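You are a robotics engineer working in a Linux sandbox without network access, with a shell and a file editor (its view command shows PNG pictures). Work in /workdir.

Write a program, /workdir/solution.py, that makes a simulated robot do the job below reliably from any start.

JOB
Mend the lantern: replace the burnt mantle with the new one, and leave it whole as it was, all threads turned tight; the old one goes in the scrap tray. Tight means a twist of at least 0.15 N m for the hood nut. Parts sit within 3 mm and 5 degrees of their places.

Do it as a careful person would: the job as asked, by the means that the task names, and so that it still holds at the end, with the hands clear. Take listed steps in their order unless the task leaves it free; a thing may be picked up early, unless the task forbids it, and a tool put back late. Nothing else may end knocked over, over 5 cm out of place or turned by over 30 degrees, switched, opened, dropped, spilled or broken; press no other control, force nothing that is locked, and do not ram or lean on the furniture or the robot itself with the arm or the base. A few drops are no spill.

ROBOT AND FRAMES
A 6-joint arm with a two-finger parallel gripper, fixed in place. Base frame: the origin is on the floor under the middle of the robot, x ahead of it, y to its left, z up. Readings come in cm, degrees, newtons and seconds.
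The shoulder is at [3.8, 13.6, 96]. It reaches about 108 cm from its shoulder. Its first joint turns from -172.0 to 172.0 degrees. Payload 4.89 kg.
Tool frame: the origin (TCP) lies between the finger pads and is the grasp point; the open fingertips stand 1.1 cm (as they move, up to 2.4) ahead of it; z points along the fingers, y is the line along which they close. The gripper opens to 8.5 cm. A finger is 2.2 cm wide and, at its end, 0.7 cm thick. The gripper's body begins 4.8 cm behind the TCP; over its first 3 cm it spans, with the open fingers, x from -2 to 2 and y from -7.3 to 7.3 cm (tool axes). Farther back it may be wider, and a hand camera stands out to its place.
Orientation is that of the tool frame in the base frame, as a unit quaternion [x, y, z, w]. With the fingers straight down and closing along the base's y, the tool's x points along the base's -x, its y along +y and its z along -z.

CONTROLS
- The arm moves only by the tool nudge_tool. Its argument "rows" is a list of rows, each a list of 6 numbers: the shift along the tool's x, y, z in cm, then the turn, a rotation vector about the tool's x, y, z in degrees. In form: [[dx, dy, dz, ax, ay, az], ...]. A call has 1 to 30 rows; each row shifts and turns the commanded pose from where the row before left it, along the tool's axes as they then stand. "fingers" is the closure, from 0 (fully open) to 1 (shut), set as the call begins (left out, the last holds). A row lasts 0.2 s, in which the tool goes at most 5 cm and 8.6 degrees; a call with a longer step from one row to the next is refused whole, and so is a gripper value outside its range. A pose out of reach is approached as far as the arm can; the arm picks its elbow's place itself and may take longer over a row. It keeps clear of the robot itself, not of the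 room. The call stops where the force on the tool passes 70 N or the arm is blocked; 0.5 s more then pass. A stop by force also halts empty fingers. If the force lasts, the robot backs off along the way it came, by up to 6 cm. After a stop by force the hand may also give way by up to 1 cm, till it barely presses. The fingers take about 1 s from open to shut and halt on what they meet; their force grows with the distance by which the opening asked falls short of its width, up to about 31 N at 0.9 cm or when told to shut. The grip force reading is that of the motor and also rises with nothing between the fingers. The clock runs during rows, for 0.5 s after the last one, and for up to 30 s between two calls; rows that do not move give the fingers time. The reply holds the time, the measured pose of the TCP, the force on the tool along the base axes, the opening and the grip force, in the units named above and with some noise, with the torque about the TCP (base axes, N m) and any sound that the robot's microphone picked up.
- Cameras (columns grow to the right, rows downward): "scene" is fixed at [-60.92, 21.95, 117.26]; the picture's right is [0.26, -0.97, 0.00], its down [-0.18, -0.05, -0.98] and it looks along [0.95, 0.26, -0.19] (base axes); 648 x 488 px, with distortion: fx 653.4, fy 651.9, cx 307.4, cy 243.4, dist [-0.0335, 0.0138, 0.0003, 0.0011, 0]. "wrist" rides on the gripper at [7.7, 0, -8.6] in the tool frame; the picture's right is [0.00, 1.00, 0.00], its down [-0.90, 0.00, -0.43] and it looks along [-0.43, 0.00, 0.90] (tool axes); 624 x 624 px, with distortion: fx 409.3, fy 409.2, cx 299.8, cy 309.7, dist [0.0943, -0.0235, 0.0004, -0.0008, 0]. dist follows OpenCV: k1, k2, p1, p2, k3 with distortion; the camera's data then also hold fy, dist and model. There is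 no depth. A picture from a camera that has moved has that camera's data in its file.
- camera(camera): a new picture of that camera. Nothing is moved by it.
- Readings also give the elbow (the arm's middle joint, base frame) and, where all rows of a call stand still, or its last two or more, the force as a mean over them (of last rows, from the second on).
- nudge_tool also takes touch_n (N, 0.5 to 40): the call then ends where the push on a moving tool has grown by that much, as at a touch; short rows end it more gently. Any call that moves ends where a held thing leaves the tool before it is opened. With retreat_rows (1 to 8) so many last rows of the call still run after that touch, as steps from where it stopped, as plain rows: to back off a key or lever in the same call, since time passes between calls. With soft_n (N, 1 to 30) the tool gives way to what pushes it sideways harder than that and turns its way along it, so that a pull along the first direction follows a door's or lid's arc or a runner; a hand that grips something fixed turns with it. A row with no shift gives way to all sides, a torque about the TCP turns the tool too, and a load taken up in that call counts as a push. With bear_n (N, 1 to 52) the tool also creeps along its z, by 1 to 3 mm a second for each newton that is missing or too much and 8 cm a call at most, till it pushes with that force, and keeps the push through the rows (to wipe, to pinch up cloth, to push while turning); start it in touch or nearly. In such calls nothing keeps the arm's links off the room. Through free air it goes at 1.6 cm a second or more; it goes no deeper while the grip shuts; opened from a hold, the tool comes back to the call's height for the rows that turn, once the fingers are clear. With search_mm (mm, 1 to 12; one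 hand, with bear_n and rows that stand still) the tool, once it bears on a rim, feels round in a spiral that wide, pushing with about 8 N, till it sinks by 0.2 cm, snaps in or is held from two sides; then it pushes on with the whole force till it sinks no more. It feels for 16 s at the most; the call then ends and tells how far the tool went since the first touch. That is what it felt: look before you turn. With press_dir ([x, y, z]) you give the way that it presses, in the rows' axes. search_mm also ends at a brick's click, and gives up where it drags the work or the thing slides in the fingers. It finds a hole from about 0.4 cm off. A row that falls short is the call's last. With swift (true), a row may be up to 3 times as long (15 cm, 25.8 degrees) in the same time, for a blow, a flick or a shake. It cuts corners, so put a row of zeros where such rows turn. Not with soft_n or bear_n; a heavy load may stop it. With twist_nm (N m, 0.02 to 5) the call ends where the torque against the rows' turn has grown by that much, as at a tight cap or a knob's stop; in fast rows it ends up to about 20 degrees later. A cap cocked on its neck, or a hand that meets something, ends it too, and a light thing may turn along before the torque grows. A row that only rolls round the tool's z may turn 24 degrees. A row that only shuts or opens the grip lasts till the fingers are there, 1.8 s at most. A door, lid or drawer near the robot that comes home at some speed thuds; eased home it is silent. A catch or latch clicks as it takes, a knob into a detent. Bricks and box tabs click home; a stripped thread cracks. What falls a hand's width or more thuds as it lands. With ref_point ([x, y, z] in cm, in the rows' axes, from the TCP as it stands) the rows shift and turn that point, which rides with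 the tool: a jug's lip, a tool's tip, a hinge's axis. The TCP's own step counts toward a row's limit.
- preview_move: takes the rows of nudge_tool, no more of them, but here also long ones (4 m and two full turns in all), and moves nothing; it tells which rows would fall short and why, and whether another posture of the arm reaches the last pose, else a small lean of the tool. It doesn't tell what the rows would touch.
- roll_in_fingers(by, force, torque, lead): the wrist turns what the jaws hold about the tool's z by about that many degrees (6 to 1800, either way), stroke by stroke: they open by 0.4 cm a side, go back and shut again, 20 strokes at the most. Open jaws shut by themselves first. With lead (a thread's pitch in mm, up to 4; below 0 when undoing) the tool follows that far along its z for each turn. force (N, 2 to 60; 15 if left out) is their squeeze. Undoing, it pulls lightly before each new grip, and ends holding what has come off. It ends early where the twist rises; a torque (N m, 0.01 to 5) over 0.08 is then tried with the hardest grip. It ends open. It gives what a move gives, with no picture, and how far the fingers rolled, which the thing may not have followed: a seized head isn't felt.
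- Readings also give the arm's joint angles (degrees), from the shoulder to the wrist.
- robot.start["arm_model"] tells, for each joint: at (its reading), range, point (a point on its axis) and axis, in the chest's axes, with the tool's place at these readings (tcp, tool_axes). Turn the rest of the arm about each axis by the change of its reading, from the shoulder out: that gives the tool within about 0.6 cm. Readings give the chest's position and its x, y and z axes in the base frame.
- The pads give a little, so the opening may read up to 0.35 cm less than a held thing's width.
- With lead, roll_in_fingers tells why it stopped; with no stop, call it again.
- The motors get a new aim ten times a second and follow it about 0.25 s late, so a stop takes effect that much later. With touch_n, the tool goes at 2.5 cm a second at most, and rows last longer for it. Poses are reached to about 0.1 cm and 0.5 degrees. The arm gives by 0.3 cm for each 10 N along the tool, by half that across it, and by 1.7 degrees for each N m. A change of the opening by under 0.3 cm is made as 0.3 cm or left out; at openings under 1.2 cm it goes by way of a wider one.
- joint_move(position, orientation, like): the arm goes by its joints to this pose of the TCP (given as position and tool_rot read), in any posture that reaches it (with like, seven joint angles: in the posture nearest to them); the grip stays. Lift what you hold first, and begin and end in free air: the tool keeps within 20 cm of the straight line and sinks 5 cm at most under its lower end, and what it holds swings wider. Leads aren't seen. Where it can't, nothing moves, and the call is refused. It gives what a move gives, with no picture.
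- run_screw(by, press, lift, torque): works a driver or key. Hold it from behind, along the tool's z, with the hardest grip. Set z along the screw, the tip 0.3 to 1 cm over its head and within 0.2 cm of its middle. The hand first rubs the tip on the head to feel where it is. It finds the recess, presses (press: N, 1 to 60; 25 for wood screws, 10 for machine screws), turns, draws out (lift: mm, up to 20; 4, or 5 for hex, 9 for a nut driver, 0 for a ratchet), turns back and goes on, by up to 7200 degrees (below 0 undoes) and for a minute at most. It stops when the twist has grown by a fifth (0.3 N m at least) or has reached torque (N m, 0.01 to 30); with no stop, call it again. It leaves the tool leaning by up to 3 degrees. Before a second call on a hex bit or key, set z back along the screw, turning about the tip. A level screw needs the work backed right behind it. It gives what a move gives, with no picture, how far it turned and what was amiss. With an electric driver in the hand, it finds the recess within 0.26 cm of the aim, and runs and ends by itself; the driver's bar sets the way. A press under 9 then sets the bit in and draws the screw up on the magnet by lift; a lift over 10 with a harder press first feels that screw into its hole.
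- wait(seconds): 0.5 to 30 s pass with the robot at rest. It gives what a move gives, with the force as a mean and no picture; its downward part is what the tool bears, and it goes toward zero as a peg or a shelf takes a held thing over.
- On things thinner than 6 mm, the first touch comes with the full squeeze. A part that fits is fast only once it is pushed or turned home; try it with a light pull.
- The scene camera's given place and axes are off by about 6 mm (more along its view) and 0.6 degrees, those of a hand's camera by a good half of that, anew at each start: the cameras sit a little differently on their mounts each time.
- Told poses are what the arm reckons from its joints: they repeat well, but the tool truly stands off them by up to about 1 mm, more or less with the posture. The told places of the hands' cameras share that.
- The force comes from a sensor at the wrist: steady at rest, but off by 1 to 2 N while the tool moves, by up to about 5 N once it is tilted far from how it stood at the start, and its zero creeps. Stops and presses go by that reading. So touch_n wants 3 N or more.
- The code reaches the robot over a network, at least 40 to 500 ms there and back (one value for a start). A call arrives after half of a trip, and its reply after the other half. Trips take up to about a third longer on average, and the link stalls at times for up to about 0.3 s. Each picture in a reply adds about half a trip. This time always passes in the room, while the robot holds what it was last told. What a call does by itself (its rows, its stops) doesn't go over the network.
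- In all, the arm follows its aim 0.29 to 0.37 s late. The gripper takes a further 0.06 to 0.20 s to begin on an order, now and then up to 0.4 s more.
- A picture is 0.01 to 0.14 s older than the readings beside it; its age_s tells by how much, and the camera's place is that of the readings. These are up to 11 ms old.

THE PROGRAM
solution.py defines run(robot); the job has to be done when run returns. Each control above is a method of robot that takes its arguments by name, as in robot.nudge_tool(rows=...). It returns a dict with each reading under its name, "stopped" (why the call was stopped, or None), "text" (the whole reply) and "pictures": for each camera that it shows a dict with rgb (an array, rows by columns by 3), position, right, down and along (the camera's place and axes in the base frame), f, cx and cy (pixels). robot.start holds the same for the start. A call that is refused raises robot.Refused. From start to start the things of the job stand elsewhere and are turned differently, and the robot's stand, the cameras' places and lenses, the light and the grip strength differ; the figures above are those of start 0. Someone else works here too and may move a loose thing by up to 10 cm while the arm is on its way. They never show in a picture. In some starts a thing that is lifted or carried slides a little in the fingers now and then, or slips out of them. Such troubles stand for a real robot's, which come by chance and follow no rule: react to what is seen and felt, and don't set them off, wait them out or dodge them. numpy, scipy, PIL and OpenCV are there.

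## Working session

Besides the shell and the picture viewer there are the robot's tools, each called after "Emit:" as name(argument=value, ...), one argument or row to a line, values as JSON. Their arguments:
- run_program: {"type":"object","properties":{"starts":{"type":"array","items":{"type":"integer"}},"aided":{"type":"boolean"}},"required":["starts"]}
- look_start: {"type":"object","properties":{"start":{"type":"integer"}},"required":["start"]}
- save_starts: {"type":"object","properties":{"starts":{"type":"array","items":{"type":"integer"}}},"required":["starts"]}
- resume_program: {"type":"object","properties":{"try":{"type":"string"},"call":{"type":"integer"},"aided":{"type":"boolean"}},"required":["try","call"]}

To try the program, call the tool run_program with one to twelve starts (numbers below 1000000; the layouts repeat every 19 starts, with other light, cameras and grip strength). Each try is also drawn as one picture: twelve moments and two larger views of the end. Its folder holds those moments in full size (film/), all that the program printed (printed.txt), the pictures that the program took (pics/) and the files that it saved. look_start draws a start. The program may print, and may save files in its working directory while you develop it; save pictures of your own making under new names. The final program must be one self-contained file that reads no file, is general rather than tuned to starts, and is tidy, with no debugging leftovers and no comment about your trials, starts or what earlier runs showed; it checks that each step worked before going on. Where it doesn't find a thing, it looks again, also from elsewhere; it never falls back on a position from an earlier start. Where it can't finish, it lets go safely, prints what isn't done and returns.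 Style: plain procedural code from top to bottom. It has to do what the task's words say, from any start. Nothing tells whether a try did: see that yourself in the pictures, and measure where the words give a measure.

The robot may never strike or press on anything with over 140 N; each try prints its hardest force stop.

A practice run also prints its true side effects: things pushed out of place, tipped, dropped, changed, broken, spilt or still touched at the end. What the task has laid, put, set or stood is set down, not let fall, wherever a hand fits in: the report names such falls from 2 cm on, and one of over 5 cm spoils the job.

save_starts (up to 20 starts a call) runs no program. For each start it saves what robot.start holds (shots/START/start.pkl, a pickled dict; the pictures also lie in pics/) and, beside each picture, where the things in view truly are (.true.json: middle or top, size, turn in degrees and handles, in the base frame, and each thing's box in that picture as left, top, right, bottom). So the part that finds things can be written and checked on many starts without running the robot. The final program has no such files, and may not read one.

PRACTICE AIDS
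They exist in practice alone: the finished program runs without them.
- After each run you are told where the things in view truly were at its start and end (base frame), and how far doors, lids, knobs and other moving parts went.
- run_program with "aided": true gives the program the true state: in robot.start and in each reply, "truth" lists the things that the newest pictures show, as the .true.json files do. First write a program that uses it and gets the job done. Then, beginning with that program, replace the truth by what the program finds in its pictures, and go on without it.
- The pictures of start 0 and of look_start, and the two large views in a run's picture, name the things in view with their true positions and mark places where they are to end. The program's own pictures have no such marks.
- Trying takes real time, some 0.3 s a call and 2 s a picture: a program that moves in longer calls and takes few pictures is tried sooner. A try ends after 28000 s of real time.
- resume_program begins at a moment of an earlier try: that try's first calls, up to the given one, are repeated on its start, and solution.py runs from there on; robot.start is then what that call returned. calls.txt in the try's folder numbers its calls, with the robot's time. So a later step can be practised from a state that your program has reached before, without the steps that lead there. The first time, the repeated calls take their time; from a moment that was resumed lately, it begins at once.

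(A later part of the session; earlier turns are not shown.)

```bash
cd /workdir; cat runs/027_start102/log.txt | cut -c1-220 | head -120
```

```text
   3.5     refit base 3 0.82 moved [-0.85, -0.52, 0.27] None
   8.4 look 1 find_lantern<survey [41.86, 58.4, 106.44] [58.0, 0.0]
   8.4     refit base 3 0.93 moved [0.06, 0.44, -1.11] ('err', [0.02, -0.14, -0.34], 'tilt', 0, 0)
  11.1 look 2 survey<run [47.96, 68.39, 98.72] [58.0, 0.0]
  15.4 look 3 survey<run [47.98, 68.36, 97.68] [-32.0, 0.0]
  19.7 look 4 survey<run [48.01, 68.35, 96.68] [58.0, 0.0]
  24.0 look 5 survey<run [47.99, 68.4, 97.72] [148.0, 0.0]
  24.0     refit base 3 0.92 moved [0.07, 0.05, 0.04] ('err', [-0.03, -0.09, -0.3], 'tilt', 0, 0)
  24.0     refit base 3 0.93 moved [-0.01, 0.03, 0.09] ('err', [0.01, 0.0, -0.25], 'tilt', 0, 0)
  24.0     refit base 3 0.96 moved [0.07, 0.05, 0.04] ('err', [-0.03, -0.09, -0.3], 'tilt', 0, 0)
  24.0     refit base 3 0.94 moved [0.04, 0.0, 0.06] ('err', [0.06, -0.14, -0.28], 'tilt', 0, 0)
  24.0 calibrate [48.04, 68.43, 73.26] [-0.09, 0.05, 0.02, 0.01, 0.12, 0.03]
  39.6   stop stopped in row 30: the force on the tool changed by as much    [48.05, 68.44, 95.98] [0.0, -0.1, 0.4] 0.0 0.0
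  40.8 touch 93.6
  40.8 calibrate [48.04, 68.43, 73.5] [-0.09, 0.16, -0.2, 0.01, 0.13, 0.0]
  40.8     refit mantle 2 0.84 moved [0.03, -0.03, 0.0] ('err', [0.03, -0.07, 0.05], 'tilt', 0, 0)
  40.8     refit mantle 2 0.29 moved [-0.01, 0.02, 0.0] ('err', [30.12, 25.54, -1.45], 'tilt', 0, 0)
  40.8     refit mantle 2 0.27 moved [0.03, -0.05, 0.0] ('err', [27.14, 26.44, -1.45], 'tilt', 0, 0)
  40.8     refit mantle 3 0.47 moved [-0.06, 0.1, 0.0] ('err', [-0.23, 0.28, -0.78], 'tilt', 90, 0)
  40.8     refit mantle 3 0.54 moved [-0.01, -0.01, 0.0] ('err', [-0.37, 0.37, -0.78], 'tilt', 90, 0)
  40.8     refit mantle 3 0.55 moved [-0.02, -0.0, 0.0] ('err', [-0.18, 0.37, -0.78], 'tilt', 90, 0)
  40.8 hold [58.45, 0.0, 2.25, 0.0]
  46.3 look 6 measure<pick [48.03, 68.43, 97.56] [58.0, 0.0]
  46.3     refit base 2 1.0 moved [0.01, -0.02, 0.0] ('err', [0.05, -0.09, -0.04], 'tilt', 0, 0)
  50.4 look 7 measure<pick [48.05, 68.38, 94.63] [58.0, 0.0]
  50.4     refit base 2 0.96 moved [-0.01, 0.01, 0.0] ('err', [0.04, -0.08, -0.04], 'tilt', 0, 0)
  58.3   nut 2.4 8.1 [47.96, 68.42, 94.64] [-0.8, 1.1, 0.2]
  68.5   nut 2.32 125.3 [48.03, 68.42, 94.59] [0.3, 0.5, 0.0]
  81.7   nut 2.24 125.2 [48.02, 68.36, 94.71] [2.0, 0.5, 0.3]
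  95.0   nut 2.24 125.1 [48.02, 68.38, 94.78] [-0.2, 0.4, -0.3]
 108.5   nut 2.24 125.1 [48.02, 68.36, 94.81] [-0.7, 0.4, 0.2]
 121.8   nut 2.24 125.4 [47.99, 68.38, 94.9] [1.0, 0.0, -0.5]
 135.0   nut 2.24 125.1 [47.99, 68.42, 94.99] [-0.6, -0.2, -0.2]
 148.3   nut 2.19 125.3 [48.0, 68.44, 95.11] [1.4, 0.5, -0.3]
 161.7   nut 2.19 125.5 [47.98, 68.42, 95.17] [1.1, 0.3, 0.0]
 175.1   nut 2.19 125.2 [48.01, 68.33, 95.23] [0.0, 0.2, -0.3]
 180.6   held nut [-0.01, 0.0, 2.61] [0.0, -0.0, -1.0] 2.19 ('err', [-0.07, -0.11, 0.88], 'tilt', 0, 0)
 182.4   stop stopped in row 4: the held thing left the tool; the commande   [47.98, 68.39, 97.07] [-0.4, -0.3, -0.2] -0.01 0.0
 182.4 PRINT 182 s: starting over with the hood nut: it slipped out of the fingers.
 194.0 look 8 look_from_above<lookouts [44.9, 63.32, 103.42] [58.0, -0.0]
 194.0     refit base 2 0.75 moved [0.09, 0.13, 0.0] ('err', [0.12, 0.15, -0.04], 'tilt', 0, 0)
 196.3 look 9 find<bring [48.14, 68.58, 96.99] [58.0, -0.0]
 196.3     refit base 2 0.71 moved [-0.1, -0.2, 0.0] ('err', [0.02, -0.05, -0.04], 'tilt', 0, 0)
 196.3     refit nut 3 1.0 moved [0.0, -0.01, 0.6] ('err', [0.02, -0.06, 0.0], 'tilt', 0, 0)
 196.3 hold [58.45, 0.0, 2.25, 0.0]
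 201.3 look 10 measure<pick [48.06, 68.33, 97.57] [58.0, -0.0]
 201.3     refit base 2 0.99 moved [-0.02, 0.01, 0.0] ('err', [0.01, -0.04, -0.04], 'tilt', 0, 0)
 205.3 look 11 measure<pick [48.0, 68.34, 95.16] [58.0, -0.0]
 205.3     refit base 2 0.93 moved [0.01, 0.0, 0.0] ('err', [0.01, -0.03, -0.04], 'tilt', 0, 0)
 209.1   nut 2.19 -9.9 [47.97, 68.35, 95.17] [-1.4, 0.4, 0.5]
 214.5   nut 2.24 125.5 [47.99, 68.38, 95.18] [0.3, 0.3, -0.1]
 227.9   nut 2.24 125.4 [48.09, 68.35, 95.26] [2.2, -0.1, -0.2]
 233.4   held nut [0.0, 0.01, 2.61] [-0.0, -0.0, -1.0] 2.24 ('err', [0.0, -0.04, 0.31], 'tilt', 0, 0)
 235.0 place [-12.0, -6.0, 0.0] 58.45
 250.5   stop stopped in row 15: the force on the tool changed by as much    [35.99, 62.4, 76.05] [-0.2, -0.1, 0.3] 0.02 2.24
 254.1 look 12 measure<set_down [35.98, 62.4, 83.94] [59.0, 0.0]
 254.1     refit nut 2 0.9 moved [0.03, 0.03, 0.0] ('err', [0.05, -0.08, 0.0], 'tilt', 0, 0)
 254.1 PRINT 254 s: the hood nut is on the board.
 254.1 === done ('nut', 'board')
 254.1 hold [58.45, 0.0, 4.0, 0.0]
 260.6 look 13 measure<pick [48.06, 68.37, 96.95] [58.0, -0.0]
 260.6     refit base 2 0.99 moved [0.14, -0.03, 0.0] ('err', [0.06, -0.06, -0.04], 'tilt', 0, 0)
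 265.4 look 14 measure<pick [48.2, 68.41, 92.81] [58.0, -0.0]
 265.4     refit base 2 0.95 moved [-0.0, -0.0, 0.0] ('err', [0.05, -0.07, -0.04], 'tilt', 0, 0)
 270.3   held hood [0.0, -0.02, 4.3] [-0.0, 0.0, -1.0] 4.05 ('err', [0.08, -0.08, 0.0], 'tilt', 0, 0)
 273.9 place [-16.0, 8.0, 0.0] 58.45
 286.2   stop stopped in row 14: the force on the tool changed by as much    [32.13, 76.39, 77.82] [-0.7, -0.1, -0.2] 0.0 4.05
 290.1 look 15 measure<set_down [32.11, 76.28, 86.42] [59.0, 0.0]
 290.1     refit hood 2 0.96 moved [0.03, -0.0, 0.0] ('err', [0.02, -0.05, -0.05], 'tilt', 0, 0)
 290.1 PRINT 290 s: the hood is on the board.
 290.1 === done ('hood', 'board')
 290.1 hold [58.45, 0.0, 2.7, 0.0]
 296.6 look 16 measure<pick [48.18, 68.23, 96.96] [58.0, 0.0]
 296.6     refit base 2 0.93 moved [-0.01, 0.01, 0.0] ('err', [0.05, -0.06, -0.04], 'tilt', 0, 0)
 301.9 look 17 measure<pick [48.16, 68.24, 91.12] [58.0, 0.0]
 301.9     refit base 2 0.92 moved [-0.0, -0.0, 0.0] ('err', [0.04, -0.06, -0.04], 'tilt', 0, 0)
 307.3   held cap [-0.01, 0.01, 3.57] [0.0, -0.0, -1.0] 2.75 ('err', [0.03, -0.05, 0.05], 'tilt', 0, 0)
 311.1 place [-2.0, -12.0, 0.0] 58.45
 323.4   stop stopped in row 15: the force on the tool changed by as much    [46.16, 56.35, 77.07] [-0.1, 0.3, 0.0] 0.01 2.75
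 327.2 look 18 measure<set_down [46.1, 56.26, 85.24] [58.0, -0.0]
 327.2     refit cap 2 0.99 moved [-0.02, -0.03, 0.0] ('err', [-0.01, -0.11, 0.05], 'tilt', 0, 0)
 327.2 PRINT 327 s: the heat cap is on the board.
 327.2 === done ('cap', 'board')
 327.2 hold [58.45, 0.0, 5.8, 0.0]
 333.8 look 19 measure<pick [48.04, 68.24, 96.99] [58.0, 0.0]
 333.8     refit base 2 0.84 moved [0.02, -0.0, 0.0] ('err', [0.06, -0.06, -0.04], 'tilt', 0, 0)
 340.2 look 20 measure<pick [48.13, 68.22, 88.52] [58.0, 0.0]
 340.2     refit base 2 0.84 moved [0.01, -0.01, 0.0] ('err', [0.07, -0.07, -0.04], 'tilt', 0, 0)
 346.1   held globe [0.09, 0.03, 8.45] [-0.01, -0.0, -1.0] 5.81 ('err', [-0.04, -0.06, 0.0], 'tilt', 0, 0)
 352.9 place [6.0, -10.0, 0.0] 58.45
 364.7   stop stopped in row 13: the force on the tool changed by as much    [54.29, 58.4, 82.02] [-0.4, -0.1, 0.4] 0.0 5.75
 369.0 look 21 measure<set_down [54.21, 58.39, 93.0] [58.0, 0.0]
 369.0     refit globe 2 0.97 moved [-0.0, 0.05, 0.0] ('err', [0.07, -0.04, 0.0], 'tilt', 0, 0)
 369.0 PRINT 369 s: the globe is on the board.
 369.0 === done ('globe', 'board')
 369.0 hold [58.45, 33.0, 2.9, 0.0]
 375.0 look 22 measure<pick [47.81, 67.82, 97.02] [58.0, 33.0]
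 375.0     refit base 2 0.93 moved [-0.02, 0.0, 0.0] ('err', [0.05, -0.07, -0.04], 'tilt', 0, 0)
 383.0 look 23 measure<pick [47.82, 67.84, 84.5] [58.0, 33.0]
 383.0     refit base 2 0.7 moved [0.03, 0.04, 0.0] ('err', [0.08, -0.02, -0.04], 'tilt', 0, 0)
 388.7   held burnt [1.29, -0.01, 3.12] [-0.55, 0.0, -0.84] 2.92 ('err', [0.09, -0.03, 0.05], 'tilt', 0, 0)
 398.7 look 24 look_from_above<put_in_tray [65.9, 58.23, 103.31] [58.0, -0.0]
 411.9   stop stopped in row 15: the force on the tool changed by as much    [69.63, 62.58, 77.24] [-1.1, 1.3, 0.5] -0.2 2.89
 415.9 look 25 measure<set_down [69.56, 62.58, 86.56] [58.0, 33.0]
 415.9     refit burnt 2 0.96 moved [-0.02, -0.01, 0.0] ('err', [0.01, -0.06, 0.05], 'tilt', 0, 0)
 420.9 look 26 look_from_above<seen_in_tray [66.71, 57.97, 103.47] [58.0, 0.0]
 420.9     refit burnt 2 0.96 moved [0.06, 0.03, 0.0] ('err', [0.01, -0.09, 0.05], 'tilt', 0, 0)
 420.9 PRINT 421 s: the burnt mantle is in the tray.
 420.9 === done ('burnt', 'tray')
 420.9 hold [73.45, 33.0, 2.9, 0.0]
 430.8 look 27 measure<pick [22.41, 68.01, 82.8] [73.0, 33.0]
 430.8     refit mantle 2 0.89 moved [0.02, -0.02, 0.0] ('err', [0.06, -0.09, 0.05], 'tilt', 0, 0)
 436.3 look 28 measure<pick [22.49, 68.08, 76.8] [73.0, 33.0]
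 436.3     refit mantle 2 0.94 moved [-0.02, 0.01, 0.0] ('err', [0.06, -0.06, 0.05], 'tilt', 0, 0)
 444.2   held mantle [1.26, 0.02, 3.19] [-0.54, -0.01, -0.84] 2.92 ('err', [0.05, -0.06, 0.05], 'tilt', 0, 0)
 449.9 look 29 put_on_rod<bring [47.96, 67.66, 97.75] [73.0, 33.0]
 449.9     refit base 2 0.94 moved [-0.06, -0.05, 0.0] ('err', [0.02, -0.08, -0.04], 'tilt', 0, 0)
 449.9     refit mantle 3 0.87 moved [0.03, 0.02, -0.02] ('err', [-0.02, -0.06, 0.03], 'tilt', 0, 1)
 449.9     refit mantle 4 0.87 moved [0.0, 0.01, -0.0] ('err', [-0.02, -0.06, 0.02], 'tilt', 0, 1)
 449.9   held mantle [1.24, 0.0, 3.22] [-0.54, -0.01, -0.84] 2.92 ('err', [-0.02, -0.06, 0.03], 'tilt', 0, 1)
```

```bash
cd /workdir; sed -n 420,900p main.py
```

```text
    cells = level_grid(S["lantern"] + height * UP, 60, 0.5)
    mask = np.max([coloured_like(pic, name, cells) for pic in pics], axis=0).astype(np.uint8)
    count, labels, stats, _ = cv2.connectedComponentsWithStats(cv2.morphologyEx(mask, cv2.MORPH_OPEN, np.ones((3, 3))))
    if count < 2:
        return None
    patch = cells[labels == 1 + np.argmax(stats[1:, cv2.CC_STAT_AREA])][:, :2]
    centre, size, angle = cv2.minAreaRect(patch.astype(np.float32))
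    angle += 90 * (size[1] > size[0])
    angle += 180 * (heading(angle + 90) @ (S["lantern"] - S["shoulder"]) < 0)
    return {"centre": np.array(centre), "axes": np.array([heading(angle), heading(angle + 90)])[:, :2].T,
            "half": np.sort(size)[::-1] / 2 + 0.25}


def spot_tray(pics):
    tray = spot_area(pics, "tray", TRAY_RIM)
    return tray if tray is not None and np.abs(tray["half"] - [8.5, 6.5]).max() < 1.7 else None


def known_things(but=None):
    things = stack(S["lantern"], S["on_rod"]) + list(S["loose"].values())
    return [thing for thing in things if thing["name"] != but]


def fit_resting(pic, thing):
    """Fits a part that rests on the board, the table or the tray to a picture."""
    lying = UPRIGHT < tilt_of(thing) < 180 - UPRIGHT
    ways = [[1, 0, 0, 0, 0, 0], [0, 1, 0, 0, 0, 0]] + [[0, 0, 0, 0, 0, 15]] * bool(lying)
    (thing,), score = refit(pic, [thing], ways, known_things(but=thing["name"]), reaches=(4, 2.5, 2))
    if thing["name"] == "nut" and not lying:
        # The nut has much the same outline either way up; upside down it shows its dark hole.
        face = middle(thing) + extent(thing, UP) * UP
        light = sample(pic["colour"], project(pic, np.array([face] + [face + 0.6 * heading(a) for a in range(0, 360, 45)])))
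        hole = light[1:, 2].min() - light[0, 2] > 0.2
        score = score + 0.2 * hole if hole == (tilt_of(thing) > 90) else 0
    return thing, score


def likely_places(pic, name):
    """Places on and round the board that are worth a closer search for a part, and how far round them to search."""
    cells = level_grid(np.r_[S["board"]["centre"], 0], S["board"]["half"][0] + 8, 0.25)
    cells[..., 2] = ground(cells) + min(HEIGHT[name] / 2, 3)
    allowed = (beyond(S["board"], cells) < 12) & in_view(pic, cells)
    for other in known_things(but=name):
        if other["name"] != "globe" and name != "base":
            allowed &= np.linalg.norm((cells - middle(other))[..., :2], axis=2) > 0.9 * RADIUS[other["name"]]
    like = coloured_like(pic, name, cells)
    inner, outer = int(6.4 * min(RADIUS[name], HEIGHT[name])) | 1, int(16 * RADIUS[name]) | 1
    peaks = (cv2.blur(like, (inner, inner)) - 0.8 * cv2.blur(like, (outer, outer))) * allowed
    peaks[beyond(S["board"], cells) > 0] *= 0.6
    places = []
    while len(places) < 6 and peaks.max() > 0.12:
        places.append(cells[np.unravel_index(np.argmax(peaks), peaks.shape)])
        peaks[np.linalg.norm(cells - places[-1], axis=2) < 1.5 * RADIUS[name]] = 0
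    return places, 0.7 + 0.4 * RADIUS[name]


def colour_score(pic, thing):
    """From 0 to 1, how far the picture has a part's colour where the part is supposed to be."""
    name = thing["name"]
    if name == "globe" and tilt_of(thing) < UPRIGHT:
        return 1.0
    return min(4 * coloured_like(pic, name, level_grid(middle(thing), 0.6 * RADIUS[name], 0.2)).mean(), 1)


def fit_leaning(pic, thing):
    """Fits a part that leans on something to a picture; so free a fit has to score higher to count as much."""
    ways, others = np.diag([0.5, 0.5, 0.5, 10, 10, 10]), known_things(but=thing["name"])
    (thing,), score = refit(pic, [thing], ways, others, reaches=(10, 6, 4, 2.5, 2))
    sunk = ground(middle(thing)) - middle(thing)[2] + extent(thing, -UP)
    return thing, (score - 0.12) * (sunk < 0.8)


def likely_poses(pic, name, tilts, places, radius):
    """The few poses with these tilts, near the places and in full sight, whose outlines lie best on lines."""
    others = known_things(but=name)
    yaws = range(0, 360, 15 if len(tilts) == 1 else 30)
    axes = [turn(tilt * heading(yaw + 90)) @ UP for tilt in tilts for yaw in (yaws if tilt % 180 else [0])
            if not (name in EITHER_WAY_UP and tilt == 90 and yaw >= 180)]
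    guesses = [slide_to_lines(pic, grounded(name, place, axis), others, radius) for place in places for axis in axes]
    guesses.sort(key=lambda guess: -guess[1])
    return [thing for thing, _ in guesses[:40] if in_full_sight(pic, thing, others)][:3]


def best_pose(pic, name, places, radius):
    """The pose of a part near the places that fits the picture best, and its score."""
    fits = [fit_resting(pic, resting(name, middle(guess), guess["axis"]))
            for tilt in RESTS[name] for guess in likely_poses(pic, name, [tilt], places, radius)]
    fits = [(thing, score * colour_score(pic, thing)) for thing, score in fits]
    if all(score < 0.75 for _, score in fits):
        tilts = range(15, 90 if name in EITHER_WAY_UP + ("hood",) else 180, 15)
        leaning = [fit_leaning(pic, guess) for some in (tilts[:3], tilts[3:])
                   for guess in likely_poses(pic, name, some, places[:2], radius)]
        fits += [(thing, score * colour_score(pic, thing)) for thing, score in leaning]
    return max(fits, key=lambda found: found[1], default=(None, 0))


def in_full_sight(pic, thing, others):
    body = level_grid(middle(thing), 0.7 * RADIUS[thing["name"]], 0.35 * RADIUS[thing["name"]]).reshape(-1, 3)
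    return in_sight(pic, np.vstack([body, body + extent(thing, UP) * UP]), others).mean() > 0.7


def spot_part(pic, name, least):
    """A part that stands or lies anywhere in the picture, if it scores this much; or None."""
    thing, score = best_pose(pic, name, *likely_places(pic, name))
    return thing if score > least else None


# ---------------------------------------------------------------- moving

def tool_now():
    """The measured place and axes of the tool."""
    return np.array(S["reply"]["position"], float), Rot.from_quat(S["reply"]["tool_rot"]).as_matrix()


def wrist_angle():
    return S["reply"]["joint angles"][-1]


def yaw_and_lean():
    """The commanded yaw and lean; the yaw is counted as the wrist has wound, so it may pass 180 degrees."""
    wound = S["reply"]["joint angles"][0] - wrist_angle()
    yaw = wound + (yaw_of(S["R"][:, 1]) - 90 - wound + 180) % 360 - 180
    return yaw, np.degrees(np.arctan2(S["R"][:, 2] @ heading(yaw), -S["R"][2, 2]))


def nudge(rows, **options):
    """Runs rows, keeps track of the commanded pose, and notices when a held part is gone."""
    S["reply"] = reply = S["robot"].nudge_tool(rows=np.array(rows, float).tolist(), **options)
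    for row in rows:
        S["p"], S["R"] = S["p"] + S["R"] @ row[:3], S["R"] @ turn(row[3:])
    if reply["stopped"] or "out of reach" in reply["text"]:
        S["p"], S["R"] = tool_now()
    if S["held"] and reply["gripper_width"] < S["held"]["width"] - 0.36:
        S["held"] = None
        raise Mishap("it slipped out of the fingers")
    return reply


def move(p, yaw=None, lean=None, step=4.0, **options):
    """Goes straight to a pose; tells whether it was stopped on the way."""
    yaw0, lean0 = yaw_and_lean()
    swing = np.array([0 if yaw is None else yaw - yaw0, 0 if lean is None else lean - lean0])
    shift = np.array(p, float) - S["p"]
    n = int(max(np.linalg.norm(shift) / step, np.linalg.norm(swing) / 7)) + 1
    axes = [S["R"]] + [down(*([yaw0, lean0] + swing * (i + 1) / n)) for i in range(n)]
    rows = [np.r_[a.T @ shift / n, Rot.from_matrix(a.T @ b).as_rotvec(degrees=True)] for a, b in zip(axes, axes[1:])]
    for i in range(0, n, 30):
        if nudge(rows[i:i + 30], **options)["stopped"]:
            return True
    return False


def go(p, yaw=None, lean=None, step=4.0):
    """Goes to a pose through free air."""
    if move(p, yaw, lean, step) and move(p, yaw, lean, 0.5, touch_n=6):
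        raise Mishap("the hand was stopped on its way")


def feel(rise, step, touch=4):
    """Goes straight up or down, slowly, till it touches something; tells whether it did."""
    return move(S["p"] + rise * UP, step=step, touch_n=touch)


def settle():
    """Takes out what is left between the commanded and the measured pose."""
    p, R = S["p"], S["R"]
    for _ in range(3):
        now_p, now_R = tool_now()
        twist = Rot.from_matrix(now_R.T @ R).as_rotvec(degrees=True)
        if np.linalg.norm((p - now_p)[:2]) < 0.05 and abs((p - now_p)[2]) < 0.1 and np.linalg.norm(twist) < 0.4:
            return
        nudge([0.8 * np.r_[np.clip(R.T @ (p - now_p), -1, 1), np.clip(twist, -3, 3)]])
        S["p"], S["R"] = p, R


def jaws(width):
    return nudge([STILL], fingers=float(np.clip(1 - width / 8.5, 0, 1)))["gripper_width"]


def roll(angle, rise=0.0, **options):
    """Rolls about the tool's z, and then rises along it; tells whether it was stopped."""
    n = int(abs(angle) / 23) + 1
    return bool(nudge([[0, 0, 0, 0, 0, angle / n]] * n + [[0, 0, -rise, 0, 0, 0]] * bool(rise), **options)["stopped"])


def held_part(p, R):
    """The held part as it stands with the tool at this pose."""
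    return part(S["held"]["name"], p + R @ S["held"]["foot"], R @ S["held"]["axis"])


def take_as_held(thing, width):
    p, R = tool_now()
    S["held"] = {"name": thing["name"], "foot": (thing["foot"] - p) @ R, "axis": thing["axis"] @ R, "width": width}


def hang(p, thing=None):
    """How far the hand, or the part in it, reaches below the TCP."""
    return 2.7 if thing is None else max(2.7, p[2] - middle(thing)[2] + extent(thing, -UP))


def clear_height(p, thing=None):
    """The height of the TCP at which the hand, with this part in it, passes over the lantern."""
    return S["lantern"][2] + (NUT_TOP if "nut" in S["on_rod"] else HEIGHT["base"]) + 1.3 + hang(p, thing)


def rise_clear(*poses):
    """Goes straight up till the hand passes over everything, also when turned to these axes; gives that height."""
    z = max(clear_height(S["p"], S["held"] and held_part(S["p"], R)) for R in (S["R"], *poses))
    if S["p"][2] < z - 0.05:
        go([*S["p"][:2], z], step=2.0)
    return z


def travel(p, yaw, lean):
    """Goes up, and across to over a place."""
    z = rise_clear(down(yaw, lean))
    go([p[0], p[1], max(z, p[2])], yaw, lean)


# ---------------------------------------------------------------- planning

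def arm_at(angles):
    """The points and axes of the joints and the pose of the tool at these joint angles."""
    arm = S["arm"]
    R, t, points, axes = arm["chest axes"], arm["chest"], [], []
    for point, axis, change in zip(arm["point"], arm["axis"], angles - arm["at"]):
        points.append(R @ point + t)
        axes.append(R @ axis)
        step = turn(axes[-1] * change)
        R, t = step @ R, step @ (t - points[-1]) + points[-1]
    return np.array(points), np.array(axes), R @ arm["tcp"] + t, R @ arm["tool_axes"].T


def posture(p, yaw, lean):
    """The joints' points with the tool at this pose; None if the arm can't take it with ease."""
    arm, R = S["arm"], down(yaw, lean)
    angles = arm["at"].copy()
    angles[0] += yaw_of(p - S["shoulder"]) - yaw_of(arm_at(angles)[2] - S["shoulder"])
    angles[-1] = angles[0] - yaw
    for _ in range(30):
        points, axes, tcp, tool = arm_at(angles)
        miss = np.r_[p - tcp, 30 * cv2.Rodrigues(R @ tool.T)[0].ravel()]
        if np.linalg.norm(miss) < 0.05:
            free = (angles > arm["range"][:, 0] + 8) & (angles < arm["range"][:, 1] - 8)
            return points if free[np.ptp(arm["range"], axis=1) > 0].all() and 20 < angles[-2] < 160 else None
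        jacobian = np.hstack([np.cross(axes, tcp - points), 30 * axes]).T
        change = np.degrees(jacobian.T @ np.linalg.solve(jacobian @ jacobian.T + 0.5 * np.eye(6), miss))
        angles += change / max(1, np.abs(change).max() / 20)
    return None


def within_reach(p, yaw):
    """The place, drawn in towards the shoulder till the hand can stand there with its fingers down."""
    p = np.array(p, float)
    for _ in range(20):
        if posture(p, yaw, 0) is not None:
            break
        p -= 2 * heading(yaw_of(p - S["shoulder"]))
    return p


def obstacles(but=()):
    """Upright cylinders (x, y, radius, top) round all that stands on the table."""
    x, y, z = S["lantern"]
    out = list(S["blocked"])
    if "base" not in but:
        out += [(x, y, radius, z + top) for radius, top in ((6.4, 3.6), (5.4, 4.6), (3.7, 7.4), (0.5, NUT_TOP))]
        out += [(x, y, RADIUS[name], z + height + HEIGHT[name]) for name, height in S["on_rod"].items()]
    for name, thing in S["loose"].items():
        if name not in but:
            radius = max(extent(thing, heading(yaw)) for yaw in range(0, 360, 30))
            out.append((*middle(thing)[:2], radius, middle(thing)[2] + extent(thing, UP)))
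    if "tray" not in but:
        tray = S["tray"]
        out += [(*(tray["centre"] + tray["axes"] @ ((tray["half"] - 3.2) * (u, v))), 3.5, z + TRAY_RIM)
                for u in (-1, -0.33, 0.33, 1) for v in (-1, 0, 1)]
    return np.array(out + [(0, 0, 0, -100)])


def room_for(thing, p, yaw, lean, width):
    """The least gap round the hand and wrist when they come down to a part; -inf where the arm can't go."""
    joints = posture(p, yaw, lean)
    if joints is None or posture([p[0], p[1], clear_height(p, thing)], yaw, lean) is None:
        return -np.inf
    h, tip = min(width + SPARE, 8.5) / 2, tip_ahead(width)
    fingers = [(x, side * y, z, r) for side in (-1, 1) for x, y, z, r in (
        (-0.6, h + 0.35, tip - 0.5, 0.5), (0.6, h + 0.35, tip - 0.5, 0.5), (0, h + 0.4, tip - 2.2, 1.1),
        (0, h + 1.2, tip - 4.2, 1.4), (0, 0.35 * h + 3.9, -6.2, 2.0))]
    balls = np.array(fingers + [(8.3, 0, -10, 3.2), (0, 0, -7, 2.5), (0, 0, -11, 4.2), (0, 0, -16, 4.5),
                                (0, 0, -20, 5.0), (0, 0, -24, 6.0), (0, 0, -28, 5.5)])
    centres = np.vstack([p + balls[:, :3] @ down(yaw, lean).T, joints[-3:], joints[-3:].mean(0)])
    radii = np.r_[balls[:, 3], [6.0] * 4]
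    others = obstacles(but=[thing["name"], "base" if np.linalg.norm((thing["foot"] - S["lantern"])[:2]) < 1 else None,
                            "tray" if beyond(S["tray"], middle(thing)) < 0 else None])
    aside = np.linalg.norm(centres[:, None, :2] - others[:, :2], axis=2) - others[:, 2]
    gaps = np.hypot(np.maximum(aside, 0), np.maximum(centres[:, 2:] - others[:, 3], 0)).min(1) - radii
    heights = centres[:, 2] - S["lantern"][2]
    # What stands behind the board or beside it isn't surveyed, so the hand goes there only if it has to.
    along, back = ((centres[:, :2] - S["board"]["centre"]) @ S["board"]["axes"]).T
    unknown = np.minimum(S["board"]["half"][0] + 5 - np.abs(along), S["board"]["half"][1] + 2 + 0.25 * heights - back)
    unknown = (unknown - radii).min()
    return min(gaps.min(), (heights - radii)[len(fingers):].min(), max(unknown, 0.3 + 0.03 * unknown))


def tips_below(lean):
    """How far the corners of the fingertips reach below the middle of the pads."""
    return PAD * np.cos(np.radians(lean)) + 1.1 * abs(np.sin(np.radians(lean)))


def grip_place(thing, yaw, lean, width, offset):
    """Where the TCP has to be to grip a part, with the fingertips clear of what is under them."""
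    grip = GRIP[thing["name"]]
    if tilt_of(thing) < TOPPLED:
        pad, floor = thing["foot"] + grip["at"] * thing["axis"], thing["foot"][2] + grip["floor"]
    else:
        pad, floor = middle(thing), middle(thing)[2] - extent(thing, -UP) + 0.2
    if thing["name"] == "globe" and width == HEIGHT["globe"]:
        # From end to end, the pads have to meet the rims of the open tube.
        pad -= (RADIUS["globe"] - 0.6) * down(yaw, lean)[:, 2]
    pad[2] = max(pad[2], floor + tips_below(lean))
    return pad + offset * heading(yaw) - (tip_ahead(width) - PAD) * down(yaw, lean)[:, 2]


def easy_yaws(first=None, every=15):
    """Yaws of the hand at these intervals, those that face away from the shoulder first; a retry shifts the order."""
    first = S["yaw"] if first is None else first
    yaws = first + np.arange(-360, 361, every)
    return sorted(yaws[np.abs(yaws - S["yaw"]) < 170], key=lambda yaw: abs(yaw - S["yaw"] - S["swing"]))


def holds_on(thing, leans, offsets=(0,)):
    """The ways (yaw, lean, width, offset along the yaw) to grip a part, the easiest first."""
    name, tilt = thing["name"], tilt_of(thing)
    width = GRIP[name]["width"] if tilt < TOPPLED or name != "cap" else 2 * RADIUS[name]
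    if not UPRIGHT < tilt < 180 - UPRIGHT:
        ways = [(yaw, width) for yaw in easy_yaws()]
    else:
        along = yaw_of(thing["axis"])
        ways = [(yaw, width) for yaw in easy_yaws(along, 180)]
        if name in EITHER_WAY_UP and tilt > TOPPLED:
            ways += [(yaw, HEIGHT[name]) for yaw in easy_yaws(along + 90, 180)]
        if name == "nut" and tilt > TOPPLED:
            ways += [(yaw, 2 * extent(thing, heading(yaw + 90))) for yaw in easy_yaws(along + 15, 30)]
    return [(yaw, lean, width, offset) for offset in offsets for lean in leans for yaw, width in ways]


def roomiest(holds, things, least):
    """The first hold with ample room at all the things, else the one with most, if that is the least needed."""
    best, most = None, least
    for hold in holds:
        room = min(room_for(thing, grip_place(thing, *hold), *hold[:3]) for thing in things)
        if room > 1.0:
            return hold
        if room > most + 0.02:
            best, most = hold, room
    return best


def place_for_held(place, yaw, lean):
    """The held part at rest over a place with the hand turned so, and where the TCP is then."""
    turned = held_part(np.zeros(3), down(yaw, lean))
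    thing = resting(turned["name"], place, turned["axis"])
    return thing, middle(thing) - middle(turned) + (extent(turned, -UP) - extent(thing, -UP)) * UP


def free_place(yaws, lean):
    """A clear place for the held part, on a short way that passes over nothing, and the first yaw that suits it."""
    name = S["held"]["name"]
    cells = level_grid(S["lantern"], 46, 2.0).reshape(-1, 3)
    others = obstacles()
    if "mantle" in S["loose"]:
        # The new mantle needs room for the leaning hand, and a free way to the lantern.
        mantle = middle(S["loose"]["mantle"])
        others = np.vstack([others, [(x, y, 3, 0) for x, y, _ in mantle - np.outer([0, 6, 12], heading(S["yaw"]))],
                            [(x, y, -1, 0) for x, y, _ in np.linspace(mantle, S["lantern"], 8)]])
    gaps = (np.linalg.norm(cells[:, None, :2] - others[:, :2], axis=2) - others[:, 2]).min(1) - RADIUS[name]
    edge = -beyond(S["board"], cells) - RADIUS[name]
    far = np.linalg.norm((cells - S["shoulder"])[:, :2], axis=1)
    score = (np.minimum(np.minimum(gaps, edge + 1), 5.5) - 0.05 * np.linalg.norm(cells - S["lantern"], axis=1)
             - 0.3 * np.maximum(far - 80, 0))
    ways = np.linspace(S["lantern"], cells, 16)
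    for other in S["loose"].values():
        aside = np.linalg.norm((ways - middle(other))[..., :2], axis=2).min(0)
        score -= 0.5 * np.maximum(RADIUS[name] + RADIUS[other["name"]] + 2 - aside, 0)
    for i in np.argsort(-score)[:150]:
        for yaw in yaws:
            thing, p = place_for_held(cells[i], yaw, lean)
            if min(gaps[i], edge[i]) > 1.5 and room_for(thing, p, yaw, lean, S["held"]["width"]) > 1.5:
                return cells[i], yaw
    raise Unfinished(f"there is no free place for {TITLE[name]}")


# ---------------------------------------------------------------- looking

def look():
    raw = S["robot"].camera(camera="wrist")["pictures"]["wrist"]
    return mounted(prepare(raw, (*tool_now(), S["reply"]["gripper_width"])), S["fix"])


def look_from_above(place, yaw):
    """A wide view of a place, from as near to it as the arm reaches."""
    travel(within_reach(np.r_[place[:2], S["lantern"][2] + 30] - 6 * heading(yaw), yaw), yaw, 0)
    return look()


def look_closely(thing):
    """A view of a part from as near as there is room for the hand."""
    for rise in (5, 9, 14):
        p = middle(thing) + (extent(thing, UP) + rise) * UP
        for lean, yaw in ((lean, yaw) for lean in (0, 20) for yaw in easy_yaws(every=30)):
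            if room_for(thing, p, yaw, lean, 8.5) > 1.5:
                travel(p * [1, 1, 0], yaw, lean)
                feel(p[2] - S["p"][2], 0.5)
                return look()
    return look_from_above(middle(thing), yaw_of(S["lantern"] - middle(thing)))


def lookouts(first):
    """Wide views of the table: round a place first, then all along the board, facing one way after the other."""
    yield look_from_above(first, S["yaw"])
    board = S["board"]
    places = [board["centre"] + board["axes"][:, 0] * board["half"][0] * k for k in (-0.65, -0.3, 0.05, 0.45)]
    places.sort(key=lambda place: np.linalg.norm(place - first[:2]))
    for swing in (0, 90, -90):
        for place in places:
            yield look_from_above(place, S["yaw"] + swing)


def measure_lantern(pic, perhaps=()):
    """Brings the lantern's place up to date, also if it was moved; tells whether it is in the picture.

    Those parts that are perhaps on the rod may hide some of it."""
    others = list(S["loose"].values()) + ([held_part(*tool_now())] if S["held"] else [])

    def fitted(foot):
        base, *above = stack(foot, {name: SEAT[name] for name in perhaps} | S["on_rod"])
        (base,), score = refit(pic, [base], 0.5 * np.eye(2, 6), above + others)
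        return base["foot"], score

    foot, score = fitted(S["lantern"])
    if score < FOUND:
        guesses = [slide_to_lines(pic, part("base", [*place[:2], foot[2]]), others, 5)[0]["foot"]
                   for place in likely_places(pic, "base")[0]]
        foot, score = max([(foot, score)] + [fitted(guess) for guess in guesses], key=lambda found: found[1])
    if score > SEEN:
        S["lantern"] = foot
    return score > SEEN


def measure_held(pic):
    """Brings the held part's pose in the fingers up to date: it may have slid down or turned between the pads."""
    p, R = tool_now()
    was, others = held_part(p, R), known_things()
    shifts = [np.r_[size * way, 0, 0, 0] for size, way in zip((0.3, 0.1, 0.4), R.T)]
    (thing,), score = refit(pic, [was], shifts, others)
    for slide in (0, 0.7, -0.7):
        if score < 0.8:
            guess, _ = slide_to_lines(pic, shifted(was, np.r_[slide * R[:, 2], 0, 0, 0]), others, 0.7, R.T[::2])
            (guess,), guess_score = refit(pic, [guess], shifts, others)
            if guess_score > score + 0.03:
                thing, score = guess, guess_score
    (tilted,), tilted_score = refit(pic, [thing], shifts + [np.r_[0, 0, 0, 6 * R[:, 1]]], others, (8, 5, 3, 2))
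    if tilted_score > score + 0.07:
        thing, score = tilted, tilted_score
    if score < SEEN:
        raise Mishap("it isn't seen in the fingers as it should be")
    take_as_held(thing, S["held"]["width"])


def spot_on_rod(pic, name, heights):
    """The one of these heights at which a part is seen on the rod; or None."""
    others = known_things(but=name)
    for height in heights:
        guess = part(name, S["lantern"] + height * UP)
        (thing,), score = refit(pic, [guess], np.diag([0.1, 0.1, 0.4, 0, 0, 0])[:3], others)
        aside, found = np.linalg.norm((thing["foot"] - S["lantern"])[:2]), (thing["foot"] - S["lantern"])[2]
        if score > FOUND and aside < 0.3 and found > SEAT[name] - 0.3:
            return SEAT[name] if found < SEAT[name] + 0.3 else found
    return None
```

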